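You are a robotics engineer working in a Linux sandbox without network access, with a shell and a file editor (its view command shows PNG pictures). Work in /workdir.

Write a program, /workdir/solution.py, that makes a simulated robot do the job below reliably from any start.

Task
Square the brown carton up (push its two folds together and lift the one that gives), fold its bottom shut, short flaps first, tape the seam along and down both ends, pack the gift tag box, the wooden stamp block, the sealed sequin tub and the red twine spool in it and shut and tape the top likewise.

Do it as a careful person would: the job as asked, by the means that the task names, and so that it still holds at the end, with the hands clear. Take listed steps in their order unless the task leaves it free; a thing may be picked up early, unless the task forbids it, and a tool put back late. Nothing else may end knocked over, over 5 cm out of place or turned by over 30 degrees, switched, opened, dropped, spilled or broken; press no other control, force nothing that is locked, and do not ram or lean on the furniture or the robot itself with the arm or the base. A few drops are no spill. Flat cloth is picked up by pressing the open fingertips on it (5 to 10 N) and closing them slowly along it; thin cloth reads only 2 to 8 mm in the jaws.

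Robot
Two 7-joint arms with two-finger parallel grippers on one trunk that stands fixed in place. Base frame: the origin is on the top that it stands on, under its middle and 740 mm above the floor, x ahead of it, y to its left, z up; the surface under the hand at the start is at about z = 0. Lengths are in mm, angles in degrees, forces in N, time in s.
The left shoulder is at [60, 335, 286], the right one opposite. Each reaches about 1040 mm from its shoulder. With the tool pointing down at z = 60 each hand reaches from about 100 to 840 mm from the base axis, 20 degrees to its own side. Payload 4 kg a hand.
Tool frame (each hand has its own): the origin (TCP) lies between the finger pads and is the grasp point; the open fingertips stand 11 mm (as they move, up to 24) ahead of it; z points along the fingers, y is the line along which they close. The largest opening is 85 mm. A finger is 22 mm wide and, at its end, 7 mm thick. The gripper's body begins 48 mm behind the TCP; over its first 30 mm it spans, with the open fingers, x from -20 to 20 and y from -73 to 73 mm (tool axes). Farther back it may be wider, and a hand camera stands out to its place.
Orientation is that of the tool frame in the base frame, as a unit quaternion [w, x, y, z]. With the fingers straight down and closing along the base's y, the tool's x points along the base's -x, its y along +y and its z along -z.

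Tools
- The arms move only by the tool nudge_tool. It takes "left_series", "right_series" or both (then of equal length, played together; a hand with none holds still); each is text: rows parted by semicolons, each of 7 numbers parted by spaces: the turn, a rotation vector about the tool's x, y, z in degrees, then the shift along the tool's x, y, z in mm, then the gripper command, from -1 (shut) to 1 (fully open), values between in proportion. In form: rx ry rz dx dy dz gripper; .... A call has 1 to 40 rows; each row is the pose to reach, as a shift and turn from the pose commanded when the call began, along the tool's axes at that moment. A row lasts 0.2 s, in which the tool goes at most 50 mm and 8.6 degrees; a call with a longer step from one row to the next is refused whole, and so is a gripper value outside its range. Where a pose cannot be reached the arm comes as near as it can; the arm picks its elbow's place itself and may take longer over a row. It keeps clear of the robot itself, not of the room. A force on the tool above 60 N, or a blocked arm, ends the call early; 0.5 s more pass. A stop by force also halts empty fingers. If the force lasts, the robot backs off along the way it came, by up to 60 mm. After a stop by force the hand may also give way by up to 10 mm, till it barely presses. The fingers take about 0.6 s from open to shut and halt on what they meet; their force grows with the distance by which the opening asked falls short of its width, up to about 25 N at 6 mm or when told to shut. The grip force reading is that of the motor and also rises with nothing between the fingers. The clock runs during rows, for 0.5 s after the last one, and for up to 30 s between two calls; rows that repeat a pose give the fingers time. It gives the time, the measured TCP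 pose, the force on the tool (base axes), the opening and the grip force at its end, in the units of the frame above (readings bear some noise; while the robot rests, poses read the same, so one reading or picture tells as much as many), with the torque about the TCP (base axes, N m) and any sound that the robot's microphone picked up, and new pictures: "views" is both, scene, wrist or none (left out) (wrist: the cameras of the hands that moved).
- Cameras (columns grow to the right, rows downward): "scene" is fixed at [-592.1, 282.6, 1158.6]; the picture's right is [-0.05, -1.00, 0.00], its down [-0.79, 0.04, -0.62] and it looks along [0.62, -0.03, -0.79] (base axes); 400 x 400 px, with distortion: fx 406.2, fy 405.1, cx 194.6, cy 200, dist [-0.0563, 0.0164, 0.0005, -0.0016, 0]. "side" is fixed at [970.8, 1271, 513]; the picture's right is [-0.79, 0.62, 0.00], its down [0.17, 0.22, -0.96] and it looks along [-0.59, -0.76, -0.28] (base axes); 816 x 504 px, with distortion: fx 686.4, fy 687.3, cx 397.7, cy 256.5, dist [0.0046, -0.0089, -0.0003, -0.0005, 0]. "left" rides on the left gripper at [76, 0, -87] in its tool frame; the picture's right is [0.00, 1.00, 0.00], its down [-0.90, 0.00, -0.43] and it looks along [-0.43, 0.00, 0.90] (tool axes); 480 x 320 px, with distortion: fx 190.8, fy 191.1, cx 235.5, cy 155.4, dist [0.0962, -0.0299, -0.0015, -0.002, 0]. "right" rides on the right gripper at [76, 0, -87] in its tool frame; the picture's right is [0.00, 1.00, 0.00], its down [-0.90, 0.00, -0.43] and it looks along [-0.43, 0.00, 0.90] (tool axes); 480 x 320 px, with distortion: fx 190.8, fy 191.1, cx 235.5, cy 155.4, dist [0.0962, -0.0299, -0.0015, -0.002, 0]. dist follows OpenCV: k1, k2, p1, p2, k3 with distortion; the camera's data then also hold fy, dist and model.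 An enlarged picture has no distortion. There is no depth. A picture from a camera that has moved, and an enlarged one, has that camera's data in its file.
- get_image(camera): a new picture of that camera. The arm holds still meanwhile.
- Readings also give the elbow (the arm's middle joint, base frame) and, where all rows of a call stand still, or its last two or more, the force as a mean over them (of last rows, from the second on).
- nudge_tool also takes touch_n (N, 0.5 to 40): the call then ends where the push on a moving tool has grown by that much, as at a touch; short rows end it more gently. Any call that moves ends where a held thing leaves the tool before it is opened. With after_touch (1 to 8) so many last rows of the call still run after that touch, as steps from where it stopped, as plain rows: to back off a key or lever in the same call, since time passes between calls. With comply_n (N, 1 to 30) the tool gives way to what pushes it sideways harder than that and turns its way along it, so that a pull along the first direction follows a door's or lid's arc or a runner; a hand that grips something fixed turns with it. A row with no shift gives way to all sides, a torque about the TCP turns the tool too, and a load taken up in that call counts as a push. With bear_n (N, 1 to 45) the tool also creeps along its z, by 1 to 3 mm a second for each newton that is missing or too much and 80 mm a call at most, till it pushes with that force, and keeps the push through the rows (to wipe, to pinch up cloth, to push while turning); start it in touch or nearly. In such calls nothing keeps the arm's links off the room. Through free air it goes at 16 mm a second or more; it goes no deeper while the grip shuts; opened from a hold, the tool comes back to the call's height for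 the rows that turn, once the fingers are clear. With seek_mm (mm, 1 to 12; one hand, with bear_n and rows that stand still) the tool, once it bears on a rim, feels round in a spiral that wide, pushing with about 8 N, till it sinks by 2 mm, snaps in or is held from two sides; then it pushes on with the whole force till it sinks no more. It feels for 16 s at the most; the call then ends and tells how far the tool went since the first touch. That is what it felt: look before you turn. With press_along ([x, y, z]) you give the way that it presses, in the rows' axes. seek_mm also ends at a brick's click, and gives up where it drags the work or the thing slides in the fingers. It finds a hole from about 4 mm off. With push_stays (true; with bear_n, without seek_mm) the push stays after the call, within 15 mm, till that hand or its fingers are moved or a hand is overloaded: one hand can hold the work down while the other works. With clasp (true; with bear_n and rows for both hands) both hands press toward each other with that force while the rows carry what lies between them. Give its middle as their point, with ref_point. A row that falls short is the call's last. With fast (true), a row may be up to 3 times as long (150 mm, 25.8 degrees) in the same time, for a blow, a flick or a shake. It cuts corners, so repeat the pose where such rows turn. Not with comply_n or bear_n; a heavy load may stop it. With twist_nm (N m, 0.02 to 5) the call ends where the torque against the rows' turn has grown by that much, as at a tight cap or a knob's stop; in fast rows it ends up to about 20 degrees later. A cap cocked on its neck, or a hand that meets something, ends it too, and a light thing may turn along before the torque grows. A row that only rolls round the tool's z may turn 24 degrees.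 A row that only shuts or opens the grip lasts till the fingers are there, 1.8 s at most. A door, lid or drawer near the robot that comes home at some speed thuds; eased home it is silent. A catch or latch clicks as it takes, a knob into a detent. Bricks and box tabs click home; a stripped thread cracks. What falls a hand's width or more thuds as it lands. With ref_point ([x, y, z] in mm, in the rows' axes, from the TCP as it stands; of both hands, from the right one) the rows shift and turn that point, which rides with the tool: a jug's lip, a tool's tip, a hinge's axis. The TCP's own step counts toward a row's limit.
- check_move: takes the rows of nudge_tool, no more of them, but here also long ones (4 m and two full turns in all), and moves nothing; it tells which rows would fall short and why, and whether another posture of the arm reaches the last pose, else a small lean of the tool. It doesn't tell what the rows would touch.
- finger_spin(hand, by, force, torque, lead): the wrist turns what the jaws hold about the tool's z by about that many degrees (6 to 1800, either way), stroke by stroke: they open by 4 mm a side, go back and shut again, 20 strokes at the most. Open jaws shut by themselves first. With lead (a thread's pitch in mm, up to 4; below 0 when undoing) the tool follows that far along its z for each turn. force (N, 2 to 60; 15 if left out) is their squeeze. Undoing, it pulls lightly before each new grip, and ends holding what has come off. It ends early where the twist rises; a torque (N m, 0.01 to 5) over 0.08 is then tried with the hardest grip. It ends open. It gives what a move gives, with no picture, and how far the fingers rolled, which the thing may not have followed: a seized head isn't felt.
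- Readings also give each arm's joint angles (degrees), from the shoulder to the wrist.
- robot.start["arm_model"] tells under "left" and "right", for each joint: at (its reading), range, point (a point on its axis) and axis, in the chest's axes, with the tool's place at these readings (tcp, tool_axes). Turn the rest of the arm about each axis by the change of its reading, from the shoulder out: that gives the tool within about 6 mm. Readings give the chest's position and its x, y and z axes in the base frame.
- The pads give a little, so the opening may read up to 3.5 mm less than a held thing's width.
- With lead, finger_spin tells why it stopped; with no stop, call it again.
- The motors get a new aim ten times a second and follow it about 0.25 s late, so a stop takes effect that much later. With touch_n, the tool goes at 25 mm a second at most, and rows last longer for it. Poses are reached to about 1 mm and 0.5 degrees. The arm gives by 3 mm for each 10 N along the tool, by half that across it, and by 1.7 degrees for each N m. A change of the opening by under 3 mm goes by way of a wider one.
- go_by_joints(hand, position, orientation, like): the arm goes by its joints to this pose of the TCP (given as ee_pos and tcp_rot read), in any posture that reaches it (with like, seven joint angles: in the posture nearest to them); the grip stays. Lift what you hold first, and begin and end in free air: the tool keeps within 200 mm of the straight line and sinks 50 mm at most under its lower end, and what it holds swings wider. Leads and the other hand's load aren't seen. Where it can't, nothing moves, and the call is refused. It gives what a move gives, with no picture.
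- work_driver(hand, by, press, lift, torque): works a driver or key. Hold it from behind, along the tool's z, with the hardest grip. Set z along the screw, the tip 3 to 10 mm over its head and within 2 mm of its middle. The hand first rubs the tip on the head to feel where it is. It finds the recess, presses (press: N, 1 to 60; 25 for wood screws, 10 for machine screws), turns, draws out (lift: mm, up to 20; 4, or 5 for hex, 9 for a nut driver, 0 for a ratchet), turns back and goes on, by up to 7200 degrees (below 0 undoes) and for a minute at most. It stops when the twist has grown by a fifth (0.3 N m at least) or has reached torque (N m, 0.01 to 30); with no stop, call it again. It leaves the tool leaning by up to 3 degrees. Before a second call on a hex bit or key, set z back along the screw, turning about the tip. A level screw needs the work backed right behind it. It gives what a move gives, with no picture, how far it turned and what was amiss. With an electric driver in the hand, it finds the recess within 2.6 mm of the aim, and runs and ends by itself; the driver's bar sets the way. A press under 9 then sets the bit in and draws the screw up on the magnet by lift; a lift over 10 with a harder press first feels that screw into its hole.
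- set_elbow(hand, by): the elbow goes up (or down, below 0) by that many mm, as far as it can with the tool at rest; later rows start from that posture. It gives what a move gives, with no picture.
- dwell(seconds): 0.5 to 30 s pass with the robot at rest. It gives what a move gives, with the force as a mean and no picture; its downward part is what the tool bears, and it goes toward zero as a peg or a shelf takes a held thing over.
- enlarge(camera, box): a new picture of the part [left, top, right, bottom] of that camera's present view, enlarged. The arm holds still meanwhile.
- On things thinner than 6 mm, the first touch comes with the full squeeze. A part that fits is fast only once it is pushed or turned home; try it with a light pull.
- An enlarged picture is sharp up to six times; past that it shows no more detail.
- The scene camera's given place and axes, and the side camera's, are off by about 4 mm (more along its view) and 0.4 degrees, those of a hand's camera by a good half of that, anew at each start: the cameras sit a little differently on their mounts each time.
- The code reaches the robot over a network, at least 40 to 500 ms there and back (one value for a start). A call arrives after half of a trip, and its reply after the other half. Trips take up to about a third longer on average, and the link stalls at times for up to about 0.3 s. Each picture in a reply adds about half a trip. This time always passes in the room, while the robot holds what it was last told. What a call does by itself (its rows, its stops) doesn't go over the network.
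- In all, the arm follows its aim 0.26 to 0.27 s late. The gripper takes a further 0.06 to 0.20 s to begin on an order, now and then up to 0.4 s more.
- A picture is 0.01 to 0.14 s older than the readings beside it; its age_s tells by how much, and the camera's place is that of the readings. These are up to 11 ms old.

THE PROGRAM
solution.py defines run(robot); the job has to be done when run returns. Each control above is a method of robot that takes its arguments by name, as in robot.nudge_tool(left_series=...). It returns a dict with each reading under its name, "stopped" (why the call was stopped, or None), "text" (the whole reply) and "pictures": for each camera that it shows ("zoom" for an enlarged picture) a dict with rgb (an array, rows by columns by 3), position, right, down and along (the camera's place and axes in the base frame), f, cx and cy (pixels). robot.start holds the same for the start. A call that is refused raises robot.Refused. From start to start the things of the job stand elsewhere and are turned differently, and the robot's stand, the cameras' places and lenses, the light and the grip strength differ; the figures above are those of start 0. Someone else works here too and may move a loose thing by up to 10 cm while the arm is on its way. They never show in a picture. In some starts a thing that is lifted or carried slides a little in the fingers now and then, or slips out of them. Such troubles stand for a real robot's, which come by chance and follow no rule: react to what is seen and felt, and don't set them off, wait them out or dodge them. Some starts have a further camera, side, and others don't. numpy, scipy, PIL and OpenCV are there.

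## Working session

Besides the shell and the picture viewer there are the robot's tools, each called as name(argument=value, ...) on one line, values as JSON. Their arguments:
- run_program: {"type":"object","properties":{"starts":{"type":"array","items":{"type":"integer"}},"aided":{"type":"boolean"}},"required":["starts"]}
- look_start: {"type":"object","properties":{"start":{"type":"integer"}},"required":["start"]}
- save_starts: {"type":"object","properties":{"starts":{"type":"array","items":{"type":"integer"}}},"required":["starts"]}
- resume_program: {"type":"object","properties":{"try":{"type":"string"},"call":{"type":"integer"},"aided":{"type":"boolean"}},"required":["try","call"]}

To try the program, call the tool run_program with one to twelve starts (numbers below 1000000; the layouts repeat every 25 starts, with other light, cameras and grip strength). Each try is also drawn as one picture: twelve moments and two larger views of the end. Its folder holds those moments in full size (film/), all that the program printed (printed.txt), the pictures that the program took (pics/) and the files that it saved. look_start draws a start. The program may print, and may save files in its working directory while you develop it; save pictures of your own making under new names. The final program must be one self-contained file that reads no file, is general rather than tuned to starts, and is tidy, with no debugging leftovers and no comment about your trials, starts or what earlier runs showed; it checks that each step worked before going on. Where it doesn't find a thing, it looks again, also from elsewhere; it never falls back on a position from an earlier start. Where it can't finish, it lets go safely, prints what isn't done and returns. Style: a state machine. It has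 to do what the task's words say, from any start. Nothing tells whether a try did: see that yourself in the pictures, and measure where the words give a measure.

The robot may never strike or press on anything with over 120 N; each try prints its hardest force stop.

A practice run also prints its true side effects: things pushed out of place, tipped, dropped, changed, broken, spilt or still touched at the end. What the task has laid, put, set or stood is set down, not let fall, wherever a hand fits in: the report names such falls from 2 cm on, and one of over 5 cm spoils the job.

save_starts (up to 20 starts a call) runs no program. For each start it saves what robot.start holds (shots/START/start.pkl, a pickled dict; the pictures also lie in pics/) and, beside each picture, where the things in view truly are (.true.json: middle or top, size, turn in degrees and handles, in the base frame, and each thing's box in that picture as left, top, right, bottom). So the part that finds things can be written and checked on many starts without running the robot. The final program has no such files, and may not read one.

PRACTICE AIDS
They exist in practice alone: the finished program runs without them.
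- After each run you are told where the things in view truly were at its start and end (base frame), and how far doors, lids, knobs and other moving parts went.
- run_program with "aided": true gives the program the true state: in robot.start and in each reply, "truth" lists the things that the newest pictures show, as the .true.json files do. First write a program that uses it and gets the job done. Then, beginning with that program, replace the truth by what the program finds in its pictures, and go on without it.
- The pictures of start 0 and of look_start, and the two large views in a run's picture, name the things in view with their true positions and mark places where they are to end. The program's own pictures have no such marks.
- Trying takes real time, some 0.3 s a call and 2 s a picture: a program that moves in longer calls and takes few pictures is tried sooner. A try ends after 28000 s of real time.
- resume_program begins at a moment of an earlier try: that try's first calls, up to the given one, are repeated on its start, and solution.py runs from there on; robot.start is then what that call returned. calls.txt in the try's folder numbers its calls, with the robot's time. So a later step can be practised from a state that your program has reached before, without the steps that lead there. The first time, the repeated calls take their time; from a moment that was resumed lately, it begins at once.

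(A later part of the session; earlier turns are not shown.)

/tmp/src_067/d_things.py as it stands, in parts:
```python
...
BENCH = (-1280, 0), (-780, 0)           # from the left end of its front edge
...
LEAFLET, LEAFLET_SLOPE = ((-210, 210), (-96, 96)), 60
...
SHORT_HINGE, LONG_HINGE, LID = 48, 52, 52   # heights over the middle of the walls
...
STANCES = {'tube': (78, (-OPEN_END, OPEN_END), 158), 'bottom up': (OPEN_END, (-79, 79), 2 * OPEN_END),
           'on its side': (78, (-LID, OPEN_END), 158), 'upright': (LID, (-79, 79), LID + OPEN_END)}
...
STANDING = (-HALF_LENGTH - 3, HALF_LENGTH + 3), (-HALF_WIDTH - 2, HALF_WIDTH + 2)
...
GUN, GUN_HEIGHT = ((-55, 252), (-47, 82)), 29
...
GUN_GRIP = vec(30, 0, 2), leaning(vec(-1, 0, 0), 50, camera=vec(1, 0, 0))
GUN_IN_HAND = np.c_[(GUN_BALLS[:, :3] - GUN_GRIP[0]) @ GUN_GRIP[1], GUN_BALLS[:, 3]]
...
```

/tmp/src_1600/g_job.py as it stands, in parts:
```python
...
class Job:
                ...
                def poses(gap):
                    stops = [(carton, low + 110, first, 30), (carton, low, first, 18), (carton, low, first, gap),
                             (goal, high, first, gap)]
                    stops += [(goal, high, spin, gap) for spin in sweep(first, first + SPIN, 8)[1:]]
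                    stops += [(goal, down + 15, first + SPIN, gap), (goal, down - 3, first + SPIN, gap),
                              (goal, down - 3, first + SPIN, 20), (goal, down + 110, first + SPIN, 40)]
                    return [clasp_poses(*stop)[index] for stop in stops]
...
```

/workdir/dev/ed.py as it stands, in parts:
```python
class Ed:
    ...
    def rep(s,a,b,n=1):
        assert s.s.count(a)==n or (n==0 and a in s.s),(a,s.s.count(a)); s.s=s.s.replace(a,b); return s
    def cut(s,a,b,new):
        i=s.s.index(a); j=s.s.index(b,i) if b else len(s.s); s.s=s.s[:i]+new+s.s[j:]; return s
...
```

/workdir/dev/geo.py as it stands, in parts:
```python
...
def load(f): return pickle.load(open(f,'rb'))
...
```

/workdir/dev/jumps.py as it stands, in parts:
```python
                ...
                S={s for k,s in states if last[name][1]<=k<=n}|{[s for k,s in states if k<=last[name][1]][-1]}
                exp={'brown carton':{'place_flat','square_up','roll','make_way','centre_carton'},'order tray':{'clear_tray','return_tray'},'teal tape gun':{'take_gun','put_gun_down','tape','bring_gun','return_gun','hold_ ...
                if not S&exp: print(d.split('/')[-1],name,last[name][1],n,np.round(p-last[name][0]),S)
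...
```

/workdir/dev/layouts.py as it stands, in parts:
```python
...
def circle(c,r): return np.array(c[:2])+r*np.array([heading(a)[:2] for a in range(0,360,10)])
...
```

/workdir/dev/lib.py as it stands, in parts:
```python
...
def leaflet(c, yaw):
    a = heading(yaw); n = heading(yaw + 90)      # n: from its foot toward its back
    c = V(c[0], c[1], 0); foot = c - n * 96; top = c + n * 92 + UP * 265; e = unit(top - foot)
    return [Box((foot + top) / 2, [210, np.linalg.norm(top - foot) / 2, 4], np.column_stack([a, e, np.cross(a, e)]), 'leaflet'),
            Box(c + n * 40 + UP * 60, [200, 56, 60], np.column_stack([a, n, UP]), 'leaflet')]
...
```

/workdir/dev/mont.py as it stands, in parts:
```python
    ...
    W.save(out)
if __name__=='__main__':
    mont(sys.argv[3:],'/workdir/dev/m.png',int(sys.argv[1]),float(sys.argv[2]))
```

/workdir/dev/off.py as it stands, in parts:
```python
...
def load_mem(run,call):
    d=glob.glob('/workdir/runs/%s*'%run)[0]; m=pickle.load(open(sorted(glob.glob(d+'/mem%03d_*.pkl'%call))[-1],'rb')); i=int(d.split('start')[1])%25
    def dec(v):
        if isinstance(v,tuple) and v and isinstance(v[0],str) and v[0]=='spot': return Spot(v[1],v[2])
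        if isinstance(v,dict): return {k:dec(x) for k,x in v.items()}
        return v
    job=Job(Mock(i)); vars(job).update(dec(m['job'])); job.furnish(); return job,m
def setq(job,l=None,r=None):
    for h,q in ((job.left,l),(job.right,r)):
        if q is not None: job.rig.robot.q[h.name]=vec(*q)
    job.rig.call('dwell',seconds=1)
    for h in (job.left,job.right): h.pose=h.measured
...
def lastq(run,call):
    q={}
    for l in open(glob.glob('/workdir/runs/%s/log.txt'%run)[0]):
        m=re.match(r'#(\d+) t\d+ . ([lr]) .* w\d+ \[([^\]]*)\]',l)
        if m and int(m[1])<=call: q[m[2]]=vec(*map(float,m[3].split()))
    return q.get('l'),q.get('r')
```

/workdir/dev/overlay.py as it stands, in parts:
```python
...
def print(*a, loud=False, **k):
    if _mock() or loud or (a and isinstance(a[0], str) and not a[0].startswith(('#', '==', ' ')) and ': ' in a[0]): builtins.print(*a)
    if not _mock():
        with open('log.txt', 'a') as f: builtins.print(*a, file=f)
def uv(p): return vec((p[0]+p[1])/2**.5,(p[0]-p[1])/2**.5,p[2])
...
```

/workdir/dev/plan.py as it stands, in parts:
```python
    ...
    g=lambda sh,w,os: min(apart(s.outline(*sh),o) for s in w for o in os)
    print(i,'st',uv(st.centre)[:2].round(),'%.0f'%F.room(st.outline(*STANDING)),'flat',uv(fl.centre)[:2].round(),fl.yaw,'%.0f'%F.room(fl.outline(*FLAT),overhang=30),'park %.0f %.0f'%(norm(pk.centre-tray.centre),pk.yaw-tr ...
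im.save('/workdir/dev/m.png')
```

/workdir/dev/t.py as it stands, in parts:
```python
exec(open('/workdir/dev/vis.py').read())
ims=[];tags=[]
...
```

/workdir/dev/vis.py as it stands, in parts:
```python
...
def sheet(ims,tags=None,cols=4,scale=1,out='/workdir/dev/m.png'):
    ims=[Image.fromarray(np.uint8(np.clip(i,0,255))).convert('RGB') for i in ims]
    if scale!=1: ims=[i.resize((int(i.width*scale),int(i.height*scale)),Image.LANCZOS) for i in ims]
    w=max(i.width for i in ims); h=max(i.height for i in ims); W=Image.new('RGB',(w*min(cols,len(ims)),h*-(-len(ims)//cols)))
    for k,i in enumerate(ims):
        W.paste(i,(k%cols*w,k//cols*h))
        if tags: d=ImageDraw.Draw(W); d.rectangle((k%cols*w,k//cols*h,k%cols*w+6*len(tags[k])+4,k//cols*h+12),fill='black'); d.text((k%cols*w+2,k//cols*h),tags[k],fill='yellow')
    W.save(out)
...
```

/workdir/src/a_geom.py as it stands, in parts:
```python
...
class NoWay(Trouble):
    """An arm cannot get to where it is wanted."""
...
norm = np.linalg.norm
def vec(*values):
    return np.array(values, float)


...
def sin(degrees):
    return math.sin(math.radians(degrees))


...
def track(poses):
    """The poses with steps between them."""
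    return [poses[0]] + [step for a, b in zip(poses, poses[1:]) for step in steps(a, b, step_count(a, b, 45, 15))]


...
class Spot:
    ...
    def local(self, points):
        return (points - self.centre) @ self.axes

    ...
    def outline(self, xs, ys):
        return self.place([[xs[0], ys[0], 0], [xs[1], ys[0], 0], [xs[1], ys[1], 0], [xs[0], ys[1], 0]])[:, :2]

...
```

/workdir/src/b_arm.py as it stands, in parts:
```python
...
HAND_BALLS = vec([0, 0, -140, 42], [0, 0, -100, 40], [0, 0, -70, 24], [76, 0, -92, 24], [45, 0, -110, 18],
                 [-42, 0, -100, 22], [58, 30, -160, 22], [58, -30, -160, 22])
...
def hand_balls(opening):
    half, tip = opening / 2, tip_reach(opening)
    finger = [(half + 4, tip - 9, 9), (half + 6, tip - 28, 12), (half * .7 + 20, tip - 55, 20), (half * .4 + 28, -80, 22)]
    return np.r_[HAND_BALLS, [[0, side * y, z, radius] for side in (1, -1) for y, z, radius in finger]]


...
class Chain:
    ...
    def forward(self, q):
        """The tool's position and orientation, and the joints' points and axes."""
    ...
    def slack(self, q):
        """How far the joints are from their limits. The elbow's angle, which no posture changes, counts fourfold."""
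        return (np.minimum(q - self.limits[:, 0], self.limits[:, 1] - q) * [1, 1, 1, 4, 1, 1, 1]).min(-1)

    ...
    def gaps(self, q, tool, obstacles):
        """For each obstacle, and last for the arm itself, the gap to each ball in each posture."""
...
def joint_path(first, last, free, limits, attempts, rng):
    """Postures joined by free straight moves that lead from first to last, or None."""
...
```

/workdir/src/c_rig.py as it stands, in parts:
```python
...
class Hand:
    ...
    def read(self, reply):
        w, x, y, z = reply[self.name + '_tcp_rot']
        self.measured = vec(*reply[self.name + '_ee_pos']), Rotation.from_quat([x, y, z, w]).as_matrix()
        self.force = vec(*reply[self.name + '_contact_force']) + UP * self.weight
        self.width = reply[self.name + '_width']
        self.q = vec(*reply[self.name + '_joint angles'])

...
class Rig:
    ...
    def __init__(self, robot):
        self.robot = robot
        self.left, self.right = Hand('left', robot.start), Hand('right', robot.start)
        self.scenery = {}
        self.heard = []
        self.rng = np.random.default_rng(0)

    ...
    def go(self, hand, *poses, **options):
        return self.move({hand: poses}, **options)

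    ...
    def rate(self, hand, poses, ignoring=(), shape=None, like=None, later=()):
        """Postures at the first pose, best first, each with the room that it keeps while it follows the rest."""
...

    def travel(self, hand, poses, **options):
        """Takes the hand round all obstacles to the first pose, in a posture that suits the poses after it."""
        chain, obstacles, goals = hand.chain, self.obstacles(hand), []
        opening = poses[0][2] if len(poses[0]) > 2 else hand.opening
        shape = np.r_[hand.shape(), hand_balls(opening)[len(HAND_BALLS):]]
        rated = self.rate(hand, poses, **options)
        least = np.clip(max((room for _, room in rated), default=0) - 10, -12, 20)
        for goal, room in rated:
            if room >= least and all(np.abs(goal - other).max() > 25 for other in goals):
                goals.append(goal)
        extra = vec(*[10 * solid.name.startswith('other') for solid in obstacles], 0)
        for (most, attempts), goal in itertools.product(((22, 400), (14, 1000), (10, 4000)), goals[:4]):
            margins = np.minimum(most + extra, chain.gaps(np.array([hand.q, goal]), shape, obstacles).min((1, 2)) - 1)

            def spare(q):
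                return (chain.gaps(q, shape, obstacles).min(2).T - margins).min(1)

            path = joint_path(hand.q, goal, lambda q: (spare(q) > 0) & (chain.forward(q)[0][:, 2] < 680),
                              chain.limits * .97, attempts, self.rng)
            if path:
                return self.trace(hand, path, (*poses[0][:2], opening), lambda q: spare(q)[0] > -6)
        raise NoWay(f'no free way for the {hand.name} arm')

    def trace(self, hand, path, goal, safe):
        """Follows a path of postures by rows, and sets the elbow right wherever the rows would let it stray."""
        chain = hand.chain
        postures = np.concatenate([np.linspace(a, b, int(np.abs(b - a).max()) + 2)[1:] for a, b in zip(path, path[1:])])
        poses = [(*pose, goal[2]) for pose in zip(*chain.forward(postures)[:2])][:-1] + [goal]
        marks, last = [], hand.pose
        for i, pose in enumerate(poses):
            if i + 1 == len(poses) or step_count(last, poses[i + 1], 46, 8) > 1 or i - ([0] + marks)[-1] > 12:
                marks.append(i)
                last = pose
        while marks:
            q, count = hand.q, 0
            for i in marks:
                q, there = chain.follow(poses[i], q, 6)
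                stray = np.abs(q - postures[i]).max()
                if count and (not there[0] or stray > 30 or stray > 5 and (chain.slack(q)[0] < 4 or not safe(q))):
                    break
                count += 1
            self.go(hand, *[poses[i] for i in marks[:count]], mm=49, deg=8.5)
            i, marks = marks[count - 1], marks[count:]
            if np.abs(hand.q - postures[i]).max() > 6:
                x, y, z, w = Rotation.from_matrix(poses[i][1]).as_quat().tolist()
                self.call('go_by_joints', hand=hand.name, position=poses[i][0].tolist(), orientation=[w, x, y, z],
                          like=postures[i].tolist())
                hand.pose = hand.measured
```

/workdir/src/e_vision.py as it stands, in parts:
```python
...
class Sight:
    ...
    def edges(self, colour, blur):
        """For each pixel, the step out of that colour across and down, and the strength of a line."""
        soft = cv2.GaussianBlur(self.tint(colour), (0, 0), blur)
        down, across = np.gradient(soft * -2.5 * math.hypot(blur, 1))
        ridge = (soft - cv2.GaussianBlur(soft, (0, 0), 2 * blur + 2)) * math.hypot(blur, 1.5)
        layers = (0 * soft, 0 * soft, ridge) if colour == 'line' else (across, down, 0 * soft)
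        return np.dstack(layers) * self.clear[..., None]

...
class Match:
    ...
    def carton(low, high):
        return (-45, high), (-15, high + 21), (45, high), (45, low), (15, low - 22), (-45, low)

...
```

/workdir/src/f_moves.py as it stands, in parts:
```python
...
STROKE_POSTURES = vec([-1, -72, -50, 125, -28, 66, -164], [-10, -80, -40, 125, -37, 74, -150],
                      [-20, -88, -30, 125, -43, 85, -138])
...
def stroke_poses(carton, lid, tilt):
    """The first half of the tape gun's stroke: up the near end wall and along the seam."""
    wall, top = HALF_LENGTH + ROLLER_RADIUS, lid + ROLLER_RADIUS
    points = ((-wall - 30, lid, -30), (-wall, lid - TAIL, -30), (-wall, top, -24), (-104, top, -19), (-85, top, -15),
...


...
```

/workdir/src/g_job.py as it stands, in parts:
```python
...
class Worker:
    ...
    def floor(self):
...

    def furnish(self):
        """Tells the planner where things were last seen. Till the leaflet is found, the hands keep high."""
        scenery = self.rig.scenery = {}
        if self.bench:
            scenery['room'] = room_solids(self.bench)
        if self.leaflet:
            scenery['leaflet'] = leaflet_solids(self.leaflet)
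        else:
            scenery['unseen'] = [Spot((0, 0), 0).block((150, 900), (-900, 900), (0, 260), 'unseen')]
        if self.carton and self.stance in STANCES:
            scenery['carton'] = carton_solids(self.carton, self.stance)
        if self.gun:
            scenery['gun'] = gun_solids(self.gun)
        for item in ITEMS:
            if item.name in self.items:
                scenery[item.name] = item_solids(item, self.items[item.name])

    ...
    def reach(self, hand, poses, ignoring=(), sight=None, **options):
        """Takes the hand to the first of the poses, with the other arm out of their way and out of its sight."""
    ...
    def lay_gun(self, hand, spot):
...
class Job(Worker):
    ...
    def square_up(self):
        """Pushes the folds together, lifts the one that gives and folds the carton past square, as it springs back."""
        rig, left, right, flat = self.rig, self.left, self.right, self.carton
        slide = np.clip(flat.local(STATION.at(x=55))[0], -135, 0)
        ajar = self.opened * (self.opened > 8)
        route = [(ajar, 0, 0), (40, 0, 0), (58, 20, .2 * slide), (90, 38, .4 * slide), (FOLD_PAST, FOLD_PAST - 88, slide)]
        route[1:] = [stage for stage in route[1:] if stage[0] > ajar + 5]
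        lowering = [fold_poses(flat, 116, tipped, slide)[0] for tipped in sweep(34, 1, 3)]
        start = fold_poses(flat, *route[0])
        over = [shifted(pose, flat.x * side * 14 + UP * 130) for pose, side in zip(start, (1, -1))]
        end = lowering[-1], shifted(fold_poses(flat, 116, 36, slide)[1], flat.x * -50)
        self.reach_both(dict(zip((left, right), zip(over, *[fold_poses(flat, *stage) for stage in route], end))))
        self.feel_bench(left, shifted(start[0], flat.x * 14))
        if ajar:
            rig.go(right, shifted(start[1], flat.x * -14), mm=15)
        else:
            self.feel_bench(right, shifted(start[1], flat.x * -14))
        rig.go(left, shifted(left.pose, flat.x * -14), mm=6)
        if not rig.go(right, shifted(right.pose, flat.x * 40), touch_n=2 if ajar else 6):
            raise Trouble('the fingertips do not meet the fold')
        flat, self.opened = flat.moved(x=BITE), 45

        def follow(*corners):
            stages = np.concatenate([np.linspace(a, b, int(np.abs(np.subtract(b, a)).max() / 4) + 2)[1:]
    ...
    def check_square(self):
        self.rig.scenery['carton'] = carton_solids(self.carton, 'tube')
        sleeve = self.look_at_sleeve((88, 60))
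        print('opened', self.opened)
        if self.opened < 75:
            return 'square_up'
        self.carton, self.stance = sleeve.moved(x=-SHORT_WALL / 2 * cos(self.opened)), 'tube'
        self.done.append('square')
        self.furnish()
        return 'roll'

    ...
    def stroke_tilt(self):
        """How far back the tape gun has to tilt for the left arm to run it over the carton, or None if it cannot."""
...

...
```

View /workdir/dev/m.png

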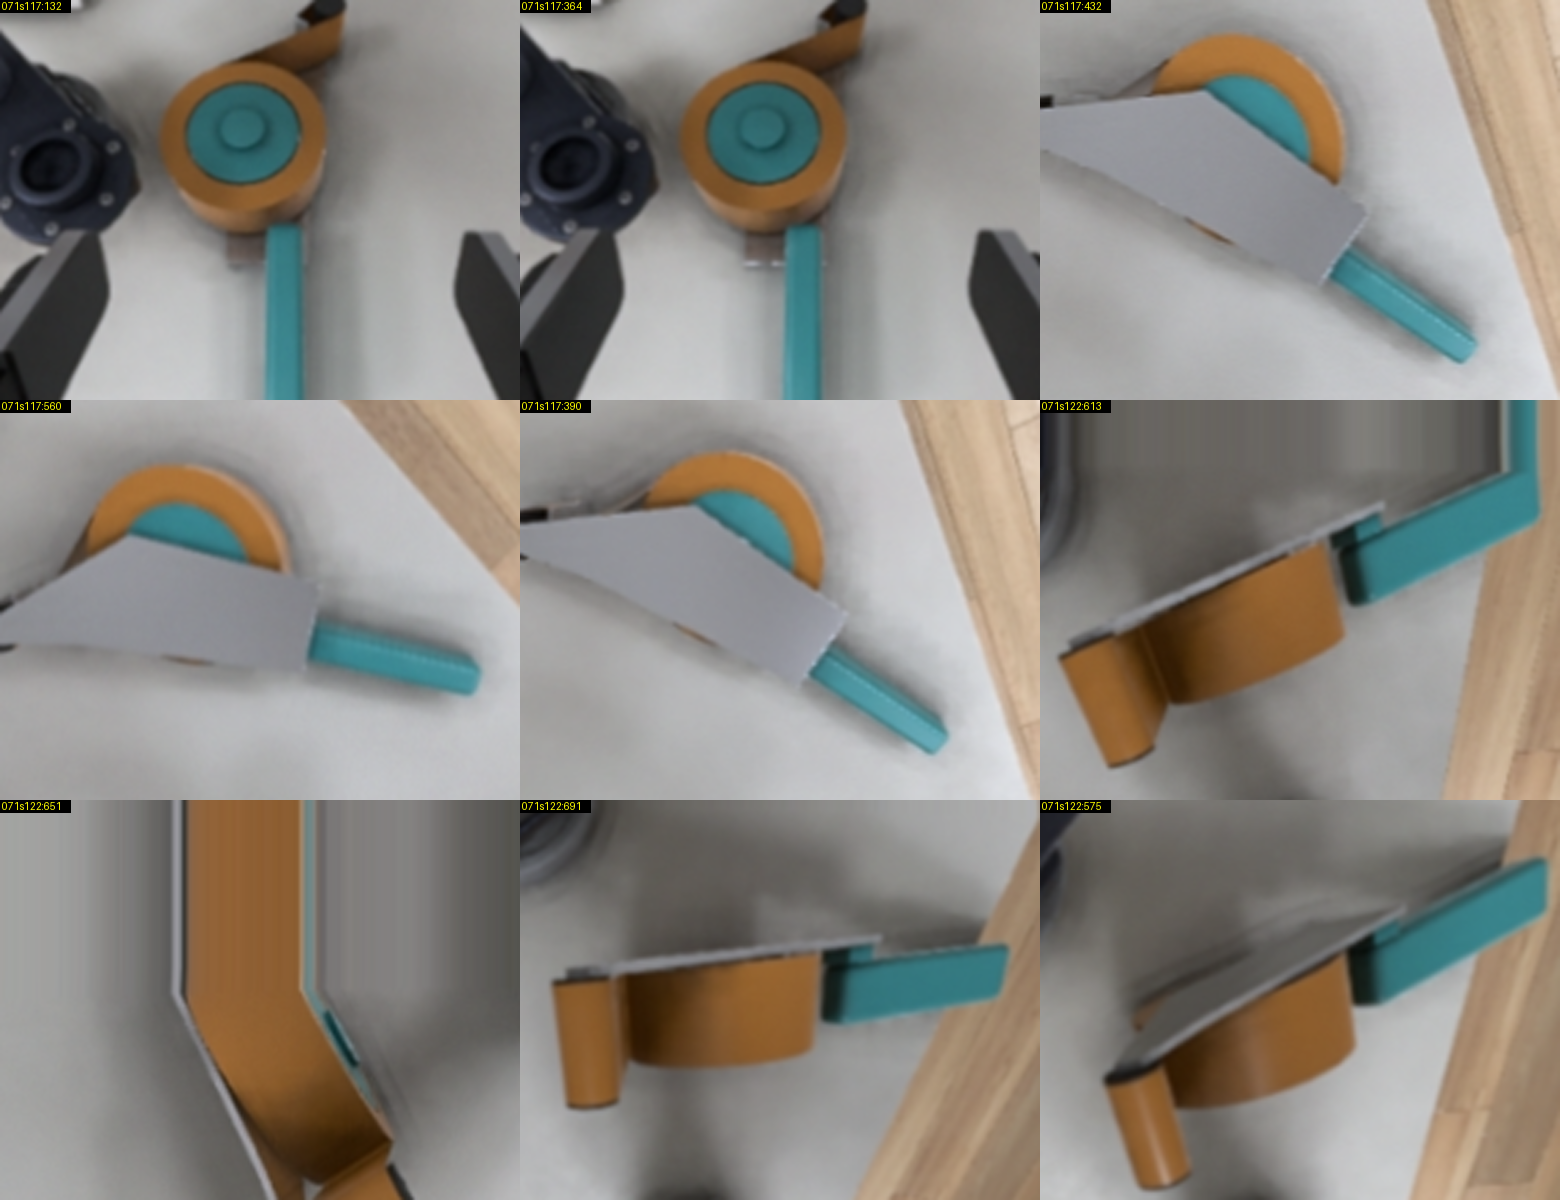

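```bash
cd /workdir && cat > dev/gp.py <<'EOF'
exec(open('/workdir/dev/vis.py').read())
def paths(run):
    d=glob.glob('/workdir/runs/%s*'%run)[0]; out=[]
    for kind in ('tape','put_gun_down'):
        for f in sorted(glob.glob(d+'/mem*_%s.pkl'%('hold_seam' if kind=='tape' else kind)))[:2]:
            call=int(f.split('/')[-1][3:6]); job,m=load_mem(run,call); setq(job,*lastq(run,call)); h=job.left; h.load=GUN_IN_HAND; h.opening=0; job.rig.robot.w['left']=h.width=21
            rec=[]; go=job.rig.go
            def spy(hand,*poses,**k):
                if hand is h: rec.extend(poses)
                return go(hand,*poses,**k)
            job.rig.go=spy; t=time.time()
            try:
                if kind=='tape':
                    tilt=job.stroke_tilt() or 0; job.reach(h,stroke_poses(job.carton,STANCES[job.stance][0]+LID,tilt),ignoring=('carton',),like=STROKE_POSTURES)
                else: job.lay_gun(h,job.gun_rest)
            except Trouble as e: print(run,kind,e); continue
            P=[p for p in track([p[:2] for p in rec])]; C=np.array([p[0]+p[1]@((vec(97,15,0)-GUN_GRIP[0])@GUN_GRIP[1]) for p in P])
            tilt=np.degrees(np.arccos([(p[1]@GUN_GRIP[1].T)[2,2].clip(-1,1) for p in P])); L=job.bench.local(C)
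            print(run,kind,job.stance,'len %.0f'%norm(np.diff(C,axis=0),axis=1).sum(),'zmax %.0f'%C[:,2].max(),'zmean %.0f'%C[:,2].mean(),'edge %.0f'%(-L[:,:2].max()),'tiltmean %.0f'%tilt.mean(),'cpu %.1f'%(time.time()-t))
            out.append((job,C,tilt,kind))
    return out
def plot(R):
    ims=[]
    for job,C,tilt,kind in R:
        im=np.full((330,520,3),255,np.uint8); px=lambda p:(int(200+uv(np.r_[p[:2],0])[0]*.38),int(170-uv(np.r_[p[:2],0])[1]*.38))
        def poly(o,c): cv2.polylines(im,[np.array([px(p) for p in o])],True,c,1)
        poly(job.bench.outline(*BENCH),(0,0,0)); poly(job.carton.outline(*STANDING),(160,100,0)); poly(job.leaflet.outline(*LEAFLET),(100,100,100)); poly(job.gun_rest.outline(*GUN),(0,160,160))
        for o in job.floor.posts: poly(o,(0,0,200))
        for k,(c,t) in enumerate(zip(C,tilt)):
            cv2.circle(im,px(c),2,(int(min(255,t*2.5)),0,0),-1)
            if k%4==0: cv2.putText(im,'%d'%c[2],px(c),0,.33,(0,120,0))
        ims.append(im)
    sheet(ims,[k for *_,k in R],cols=4)
if __name__=='__main__': plot(sum((paths(r) for r in sys.argv[1:]),[]))
EOF
python3 dev/gp.py 071_start114 071_start119 071_start120 070_start123
```

```text
071_start114 tape bottom up len 1321 zmax 671 zmean 493 edge -64 tiltmean 82 cpu 1.3
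071_start114 tape upright len 1298 zmax 470 zmean 263 edge -109 tiltmean 48 cpu 0.7
071_start114 put_gun_down bottom up len 2060 zmax 354 zmean 181 edge -359 tiltmean 36 cpu 2.3
071_start114 put_gun_down upright len 2034 zmax 281 zmean 150 edge -353 tiltmean 37 cpu 2.0
071_start119 tape bottom up len 1112 zmax 445 zmean 346 edge -134 tiltmean 73 cpu 1.8
071_start119 tape upright len 1430 zmax 416 zmean 271 edge -50 tiltmean 58 cpu 1.2
071_start119 put_gun_down bottom up len 2043 zmax 358 zmean 178 edge -342 tiltmean 35 cpu 2.5
071_start119 put_gun_down upright len 1995 zmax 280 zmean 144 edge -331 tiltmean 36 cpu 2.5
071_start120 tape bottom up len 639 zmax 277 zmean 227 edge 5 tiltmean 44 cpu 1.5
071_start120 tape upright len 1059 zmax 413 zmean 266 edge 15 tiltmean 65 cpu 1.1
071_start120 put_gun_down bottom up len 2014 zmax 353 zmean 176 edge -327 tiltmean 33 cpu 1.3
071_start120 put_gun_down upright len 1995 zmax 281 zmean 146 edge -320 tiltmean 33 cpu 2.1
070_start123 tape bottom up len 552 zmax 357 zmean 306 edge 181 tiltmean 52 cpu 0.4
070_start123 tape upright len 511 zmax 324 zmean 281 edge 188 tiltmean 53 cpu 0.3
070_start123 put_gun_down bottom up len 1373 zmax 510 zmean 323 edge 55 tiltmean 34 cpu 1.0
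070_start123 put_gun_down upright len 1509 zmax 459 zmean 277 edge 50 tiltmean 30 cpu 3.4
```

View /workdir/dev/m.png

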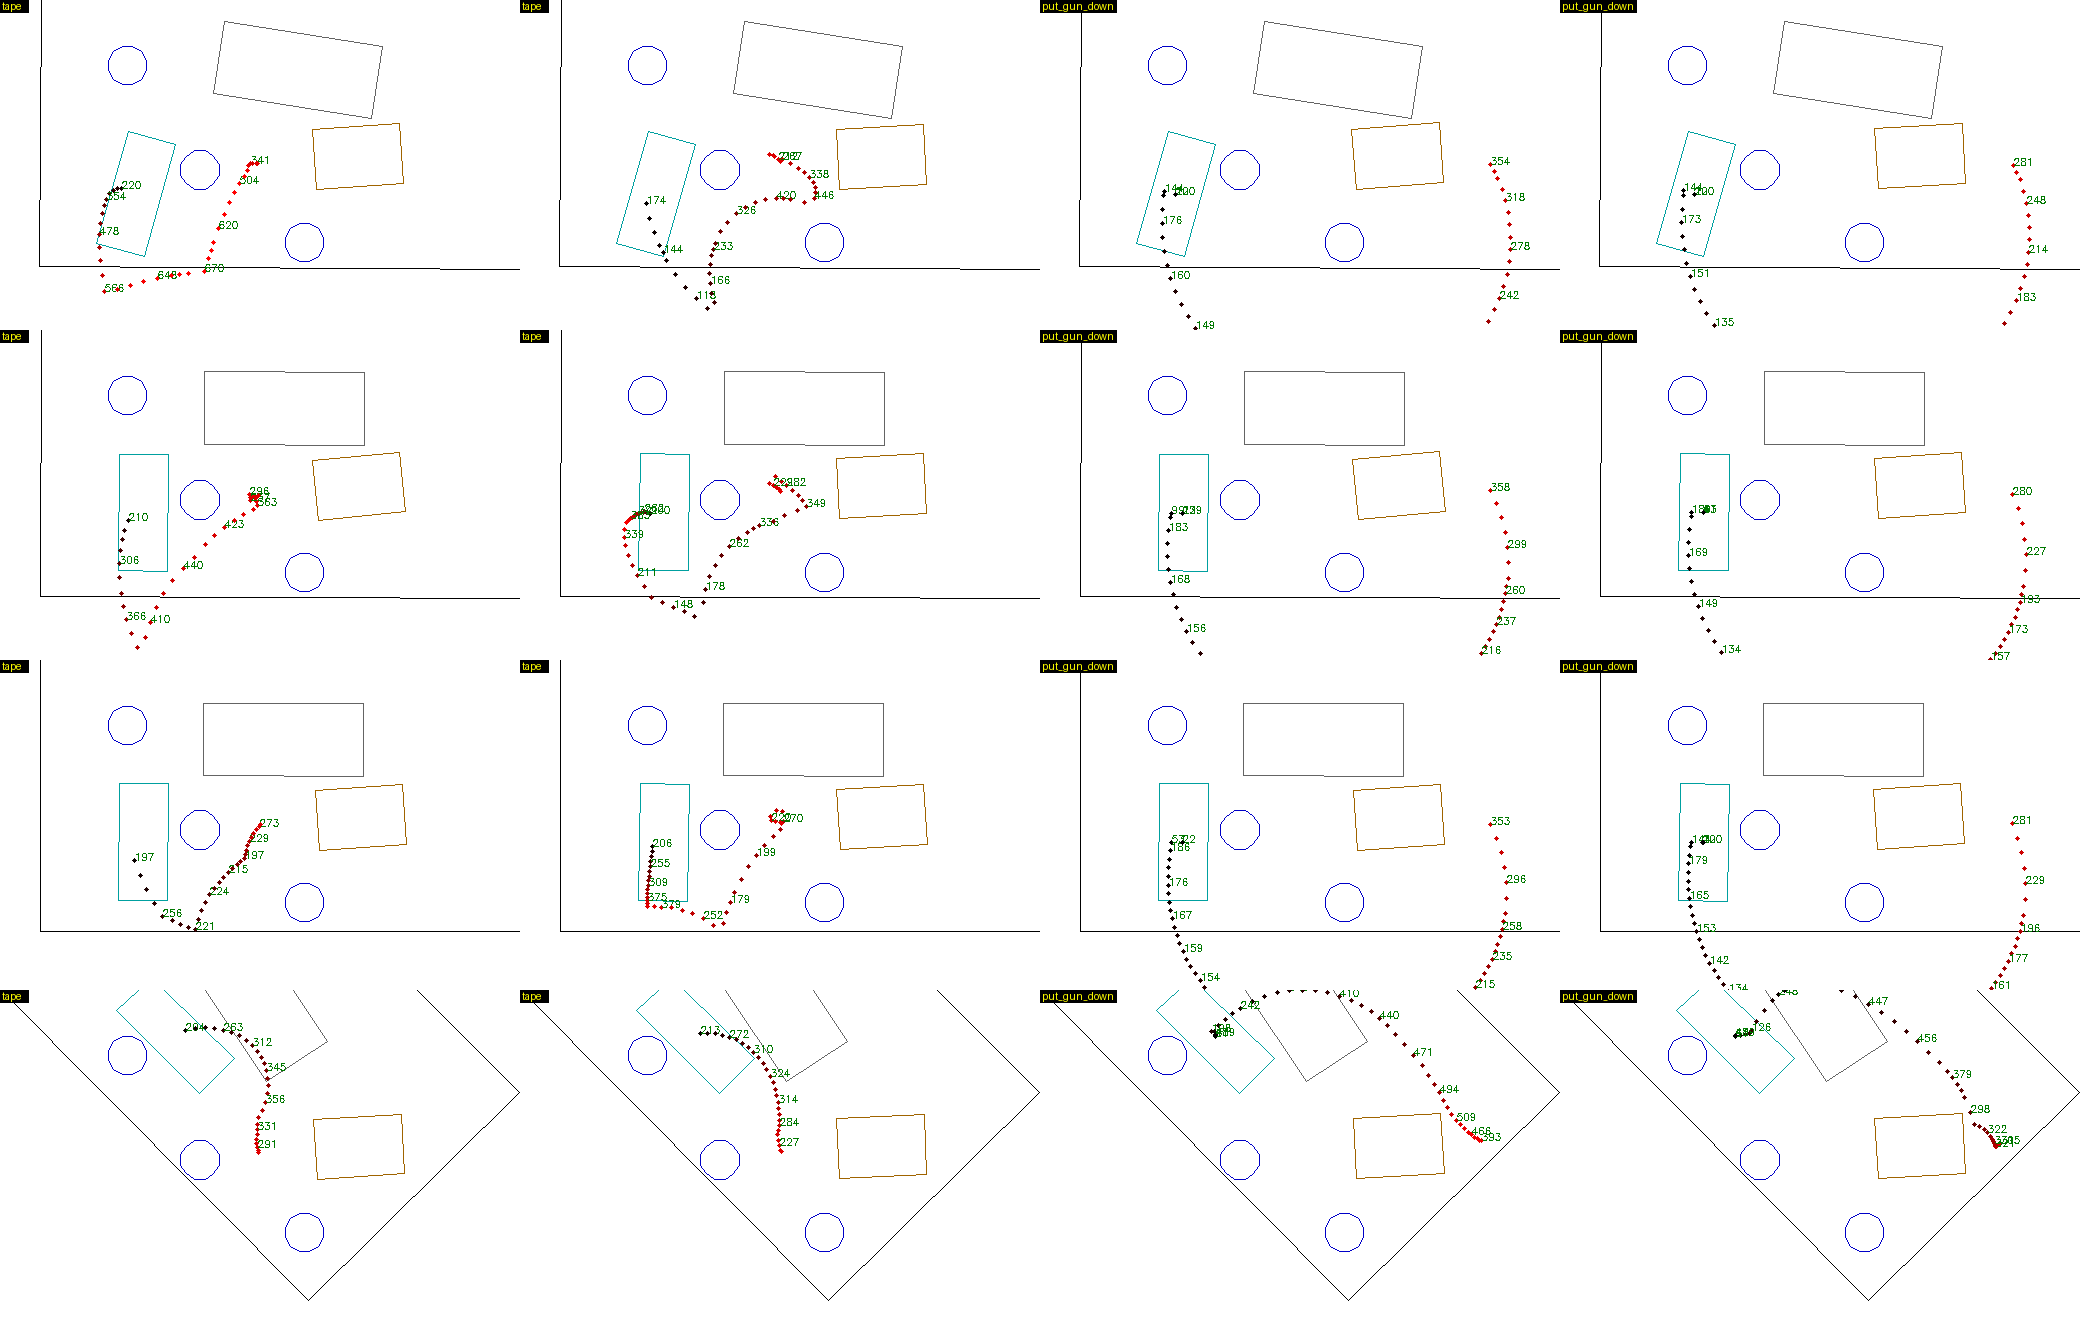

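```bash
cd /workdir && git status 2>/dev/null | head -3; ls -la src dev/gp.py; cat dev/ed.py; nproc; free -g | head -2
```

```text
-rw-r--r-- 1 agent agent 2306 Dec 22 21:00 dev/gp.py

src:
total 132
drwxr-xr-x 2 agent agent  4096 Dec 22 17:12 .
drwxr-xr-x 9 agent agent  4096 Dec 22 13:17 ..
-rw-r--r-- 1 agent agent  6128 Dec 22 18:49 a_geom.py
-rw-r--r-- 1 agent agent 10335 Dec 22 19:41 b_arm.py
-rw-r--r-- 1 agent agent 12476 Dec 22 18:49 c_rig.py
-rw-r--r-- 1 agent agent  4888 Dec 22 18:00 d_things.py
-rw-r--r-- 1 agent agent 18948 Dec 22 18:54 e_vision.py
-rw-r--r-- 1 agent agent 12229 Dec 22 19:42 f_moves.py
-rw-r--r-- 1 agent agent 47865 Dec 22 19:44 g_job.py
class Ed:
    def __init__(s,f): s.f='/workdir/'+f; s.s=open(s.f).read()
    def rep(s,a,b,n=1):
        assert s.s.count(a)==n or (n==0 and a in s.s),(a,s.s.count(a)); s.s=s.s.replace(a,b); return s
    def cut(s,a,b,new):
        i=s.s.index(a); j=s.s.index(b,i) if b else len(s.s); s.s=s.s[:i]+new+s.s[j:]; return s
    def __enter__(s): return s
    def __exit__(s,t,*a):
        if t is None: open(s.f,'w').write(s.s)
2
               total        used        free      shared  buff/cache   available
Mem:               3           0           3           0           0           3
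```

```bash
cd /workdir && cp -r src /tmp/src_2150 && cat > dev/t.py <<'EOF'
exec(open('/workdir/dev/ed.py').read())
with Ed('src/b_arm.py') as e:
    e.s = e.s.rstrip('\n') + '''


def eased(path, free, cost, rng):
    """The path, bent a stretch at a time to wherever it stays free and costs less."""
    way = np.r_[0, np.cumsum(norm(np.diff(path, axis=0), axis=1))]
    shares = np.linspace(0, 1, int(way[-1] / 5) + 3)
    path = np.column_stack([np.interp(shares * way[-1], way, joint) for joint in np.transpose(path)])
    for _ in range(150):
        first, last = np.sort(rng.uniform(-.3, 1.3, 2).clip(0, 1))
        bump = np.sin(np.pi * ((shares - first) / (last - first + 1e-6)).clip(0, 1))
        bends = rng.normal(size=(16, 1, 7)) * (last - first) * rng.uniform(2, 25) * bump[:, None]
        bends[0] = 0
        bent = path + bends
        for number in cost(bent).argsort()[:3]:
            if number == 0 or free(bent[number, bump > 1e-3]).all():
                path = bent[number]
                break
    return list(path)


'''
with Ed('src/c_rig.py') as e:
    e.rep("        self.scenery = {}\n", "        self.scenery, self.bench = {}, None\n")
    e.cut("    def travel(", "    def trace(", '''    def travel(self, hand, poses, **options):
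        """Takes the hand round all obstacles to the first pose, in a posture that suits the poses after it.

        A load is carried by a short way, low, and over the bench rather than over the floor.
        """
        chain, obstacles, goals, loaded = hand.chain, self.obstacles(hand), [], hand.load is not None
        opening = poses[0][2] if len(poses[0]) > 2 else hand.opening
        shape = np.r_[hand.shape(), hand_balls(opening)[len(HAND_BALLS):]]
        rated = self.rate(hand, poses, **options)
        least = np.clip(max((room for _, room in rated), default=0) - 10, -12, 20)
        for goal, room in rated:
            if room >= least and all(np.abs(goal - other).max() > 25 for other in goals):
                goals.append(goal)
        extra = vec(*[10 * solid.name.startswith('other') for solid in obstacles], 0)

        def spare(q):
            return (chain.gaps(q, shape, obstacles).min(2).T - margins).min(1)

        def carried(q):
            """Where the load is, and how far inside the bench's edges."""
            position, orientation, _, _ = chain.forward(q)
            middle = position + orientation @ hand.load[:, :3].mean(0)
            return middle, -self.bench.local(middle)[:, :2].max(1)

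        def free(q):
            good = (spare(q) > 0) & (chain.forward(q)[0][:, 2] < 680) & (chain.slack(q) > 1)
            return good & (carried(q)[1] > inland) if loaded else good

        def cost(paths):
            middle, inside = (part.reshape(*paths.shape[:2], -1) for part in carried(paths.reshape(-1, 7)))
            toll = np.maximum(middle[:, 1:, 2], 130) / 200 + np.maximum(170 - inside[:, 1:, 0], 0) / 60
            joints = norm(np.diff(paths, axis=1), axis=2) ** 2 / 10 + np.maximum(8 - chain.slack(paths[:, 1:]), 0)
            return (joints + toll * norm(np.diff(middle, axis=1), axis=2)).sum(1)

        stages = [(16, 500, 80), (12, 1500, 40)] * loaded + [(22, 400, -1e3), (14, 1000, -1e3), (10, 4000, -1e3)]
        for (most, attempts, inland), goal in itertools.product(stages, goals[:4]):
            ends = np.array([hand.q, goal])
            margins = np.minimum(most + extra, chain.gaps(ends, shape, obstacles).min((1, 2)) - 1)
            inland = min(inland, *carried(ends)[1] - 5) if loaded else inland
            path = joint_path(hand.q, goal, free, chain.limits * .97, attempts, self.rng)
            if path:
                path = eased(path, free, cost, self.rng) if loaded else path
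                return self.trace(hand, path, (*poses[0][:2], opening), lambda q: spare(q)[0] > -6)
        raise NoWay(f'no free way for the {hand.name} arm')

''')
with Ed('src/g_job.py') as e:
    e.rep("        scenery = self.rig.scenery = {}\n", "        scenery = self.rig.scenery = {}\n        self.rig.bench = self.bench\n")
    e.rep("""        route[1:] = [stage for stage in route[1:] if stage[0] > ajar + 5]
""", """        if ajar:
            route[1:] = [(ajar + 24, 3, 0), *[stage for stage in route if stage[0] > ajar + 34]]
""")
    e.rep("if self.opened < 75:", "if self.opened < 66:")
EOF
python3 dev/t.py; time python3 dev/gp.py 071_start114 071_start119 071_start120 070_start123
```

```text
071_start114 tape bottom up len 740 zmax 277 zmean 222 edge 73 tiltmean 43 cpu 12.8
071_start114 tape upright len 574 zmax 279 zmean 225 edge 70 tiltmean 58 cpu 5.8
071_start114 put_gun_down bottom up len 1691 zmax 337 zmean 159 edge -108 tiltmean 40 cpu 35.5
071_start114 put_gun_down upright len 1458 zmax 278 zmean 177 edge -58 tiltmean 43 cpu 30.6
071_start119 tape bottom up len 608 zmax 347 zmean 265 edge 88 tiltmean 55 cpu 18.5
071_start119 tape upright len 669 zmax 263 zmean 189 edge 69 tiltmean 55 cpu 7.1
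071_start119 put_gun_down bottom up len 1616 zmax 345 zmean 176 edge -80 tiltmean 38 cpu 39.4
071_start119 put_gun_down upright len 1576 zmax 526 zmean 308 edge 79 tiltmean 71 cpu 12.0
071_start120 tape bottom up len 768 zmax 446 zmean 350 edge 84 tiltmean 66 cpu 15.4
071_start120 tape upright len 632 zmax 289 zmean 216 edge 67 tiltmean 71 cpu 13.7
071_start120 put_gun_down bottom up len 1485 zmax 452 zmean 261 edge 39 tiltmean 46 cpu 28.9
071_start120 put_gun_down upright len 1381 zmax 422 zmean 285 edge 87 tiltmean 62 cpu 15.0
070_start123 tape bottom up len 458 zmax 277 zmean 195 edge 180 tiltmean 57 cpu 2.8
070_start123 tape upright len 400 zmax 202 zmean 169 edge 188 tiltmean 54 cpu 1.2
070_start123 put_gun_down bottom up len 1246 zmax 375 zmean 267 edge 59 tiltmean 31 cpu 3.5
070_start123 put_gun_down upright len 1212 zmax 379 zmean 236 edge 59 tiltmean 34 cpu 5.8
real	4m17.848s
user	4m4.956s
sys	0m2.486s
```

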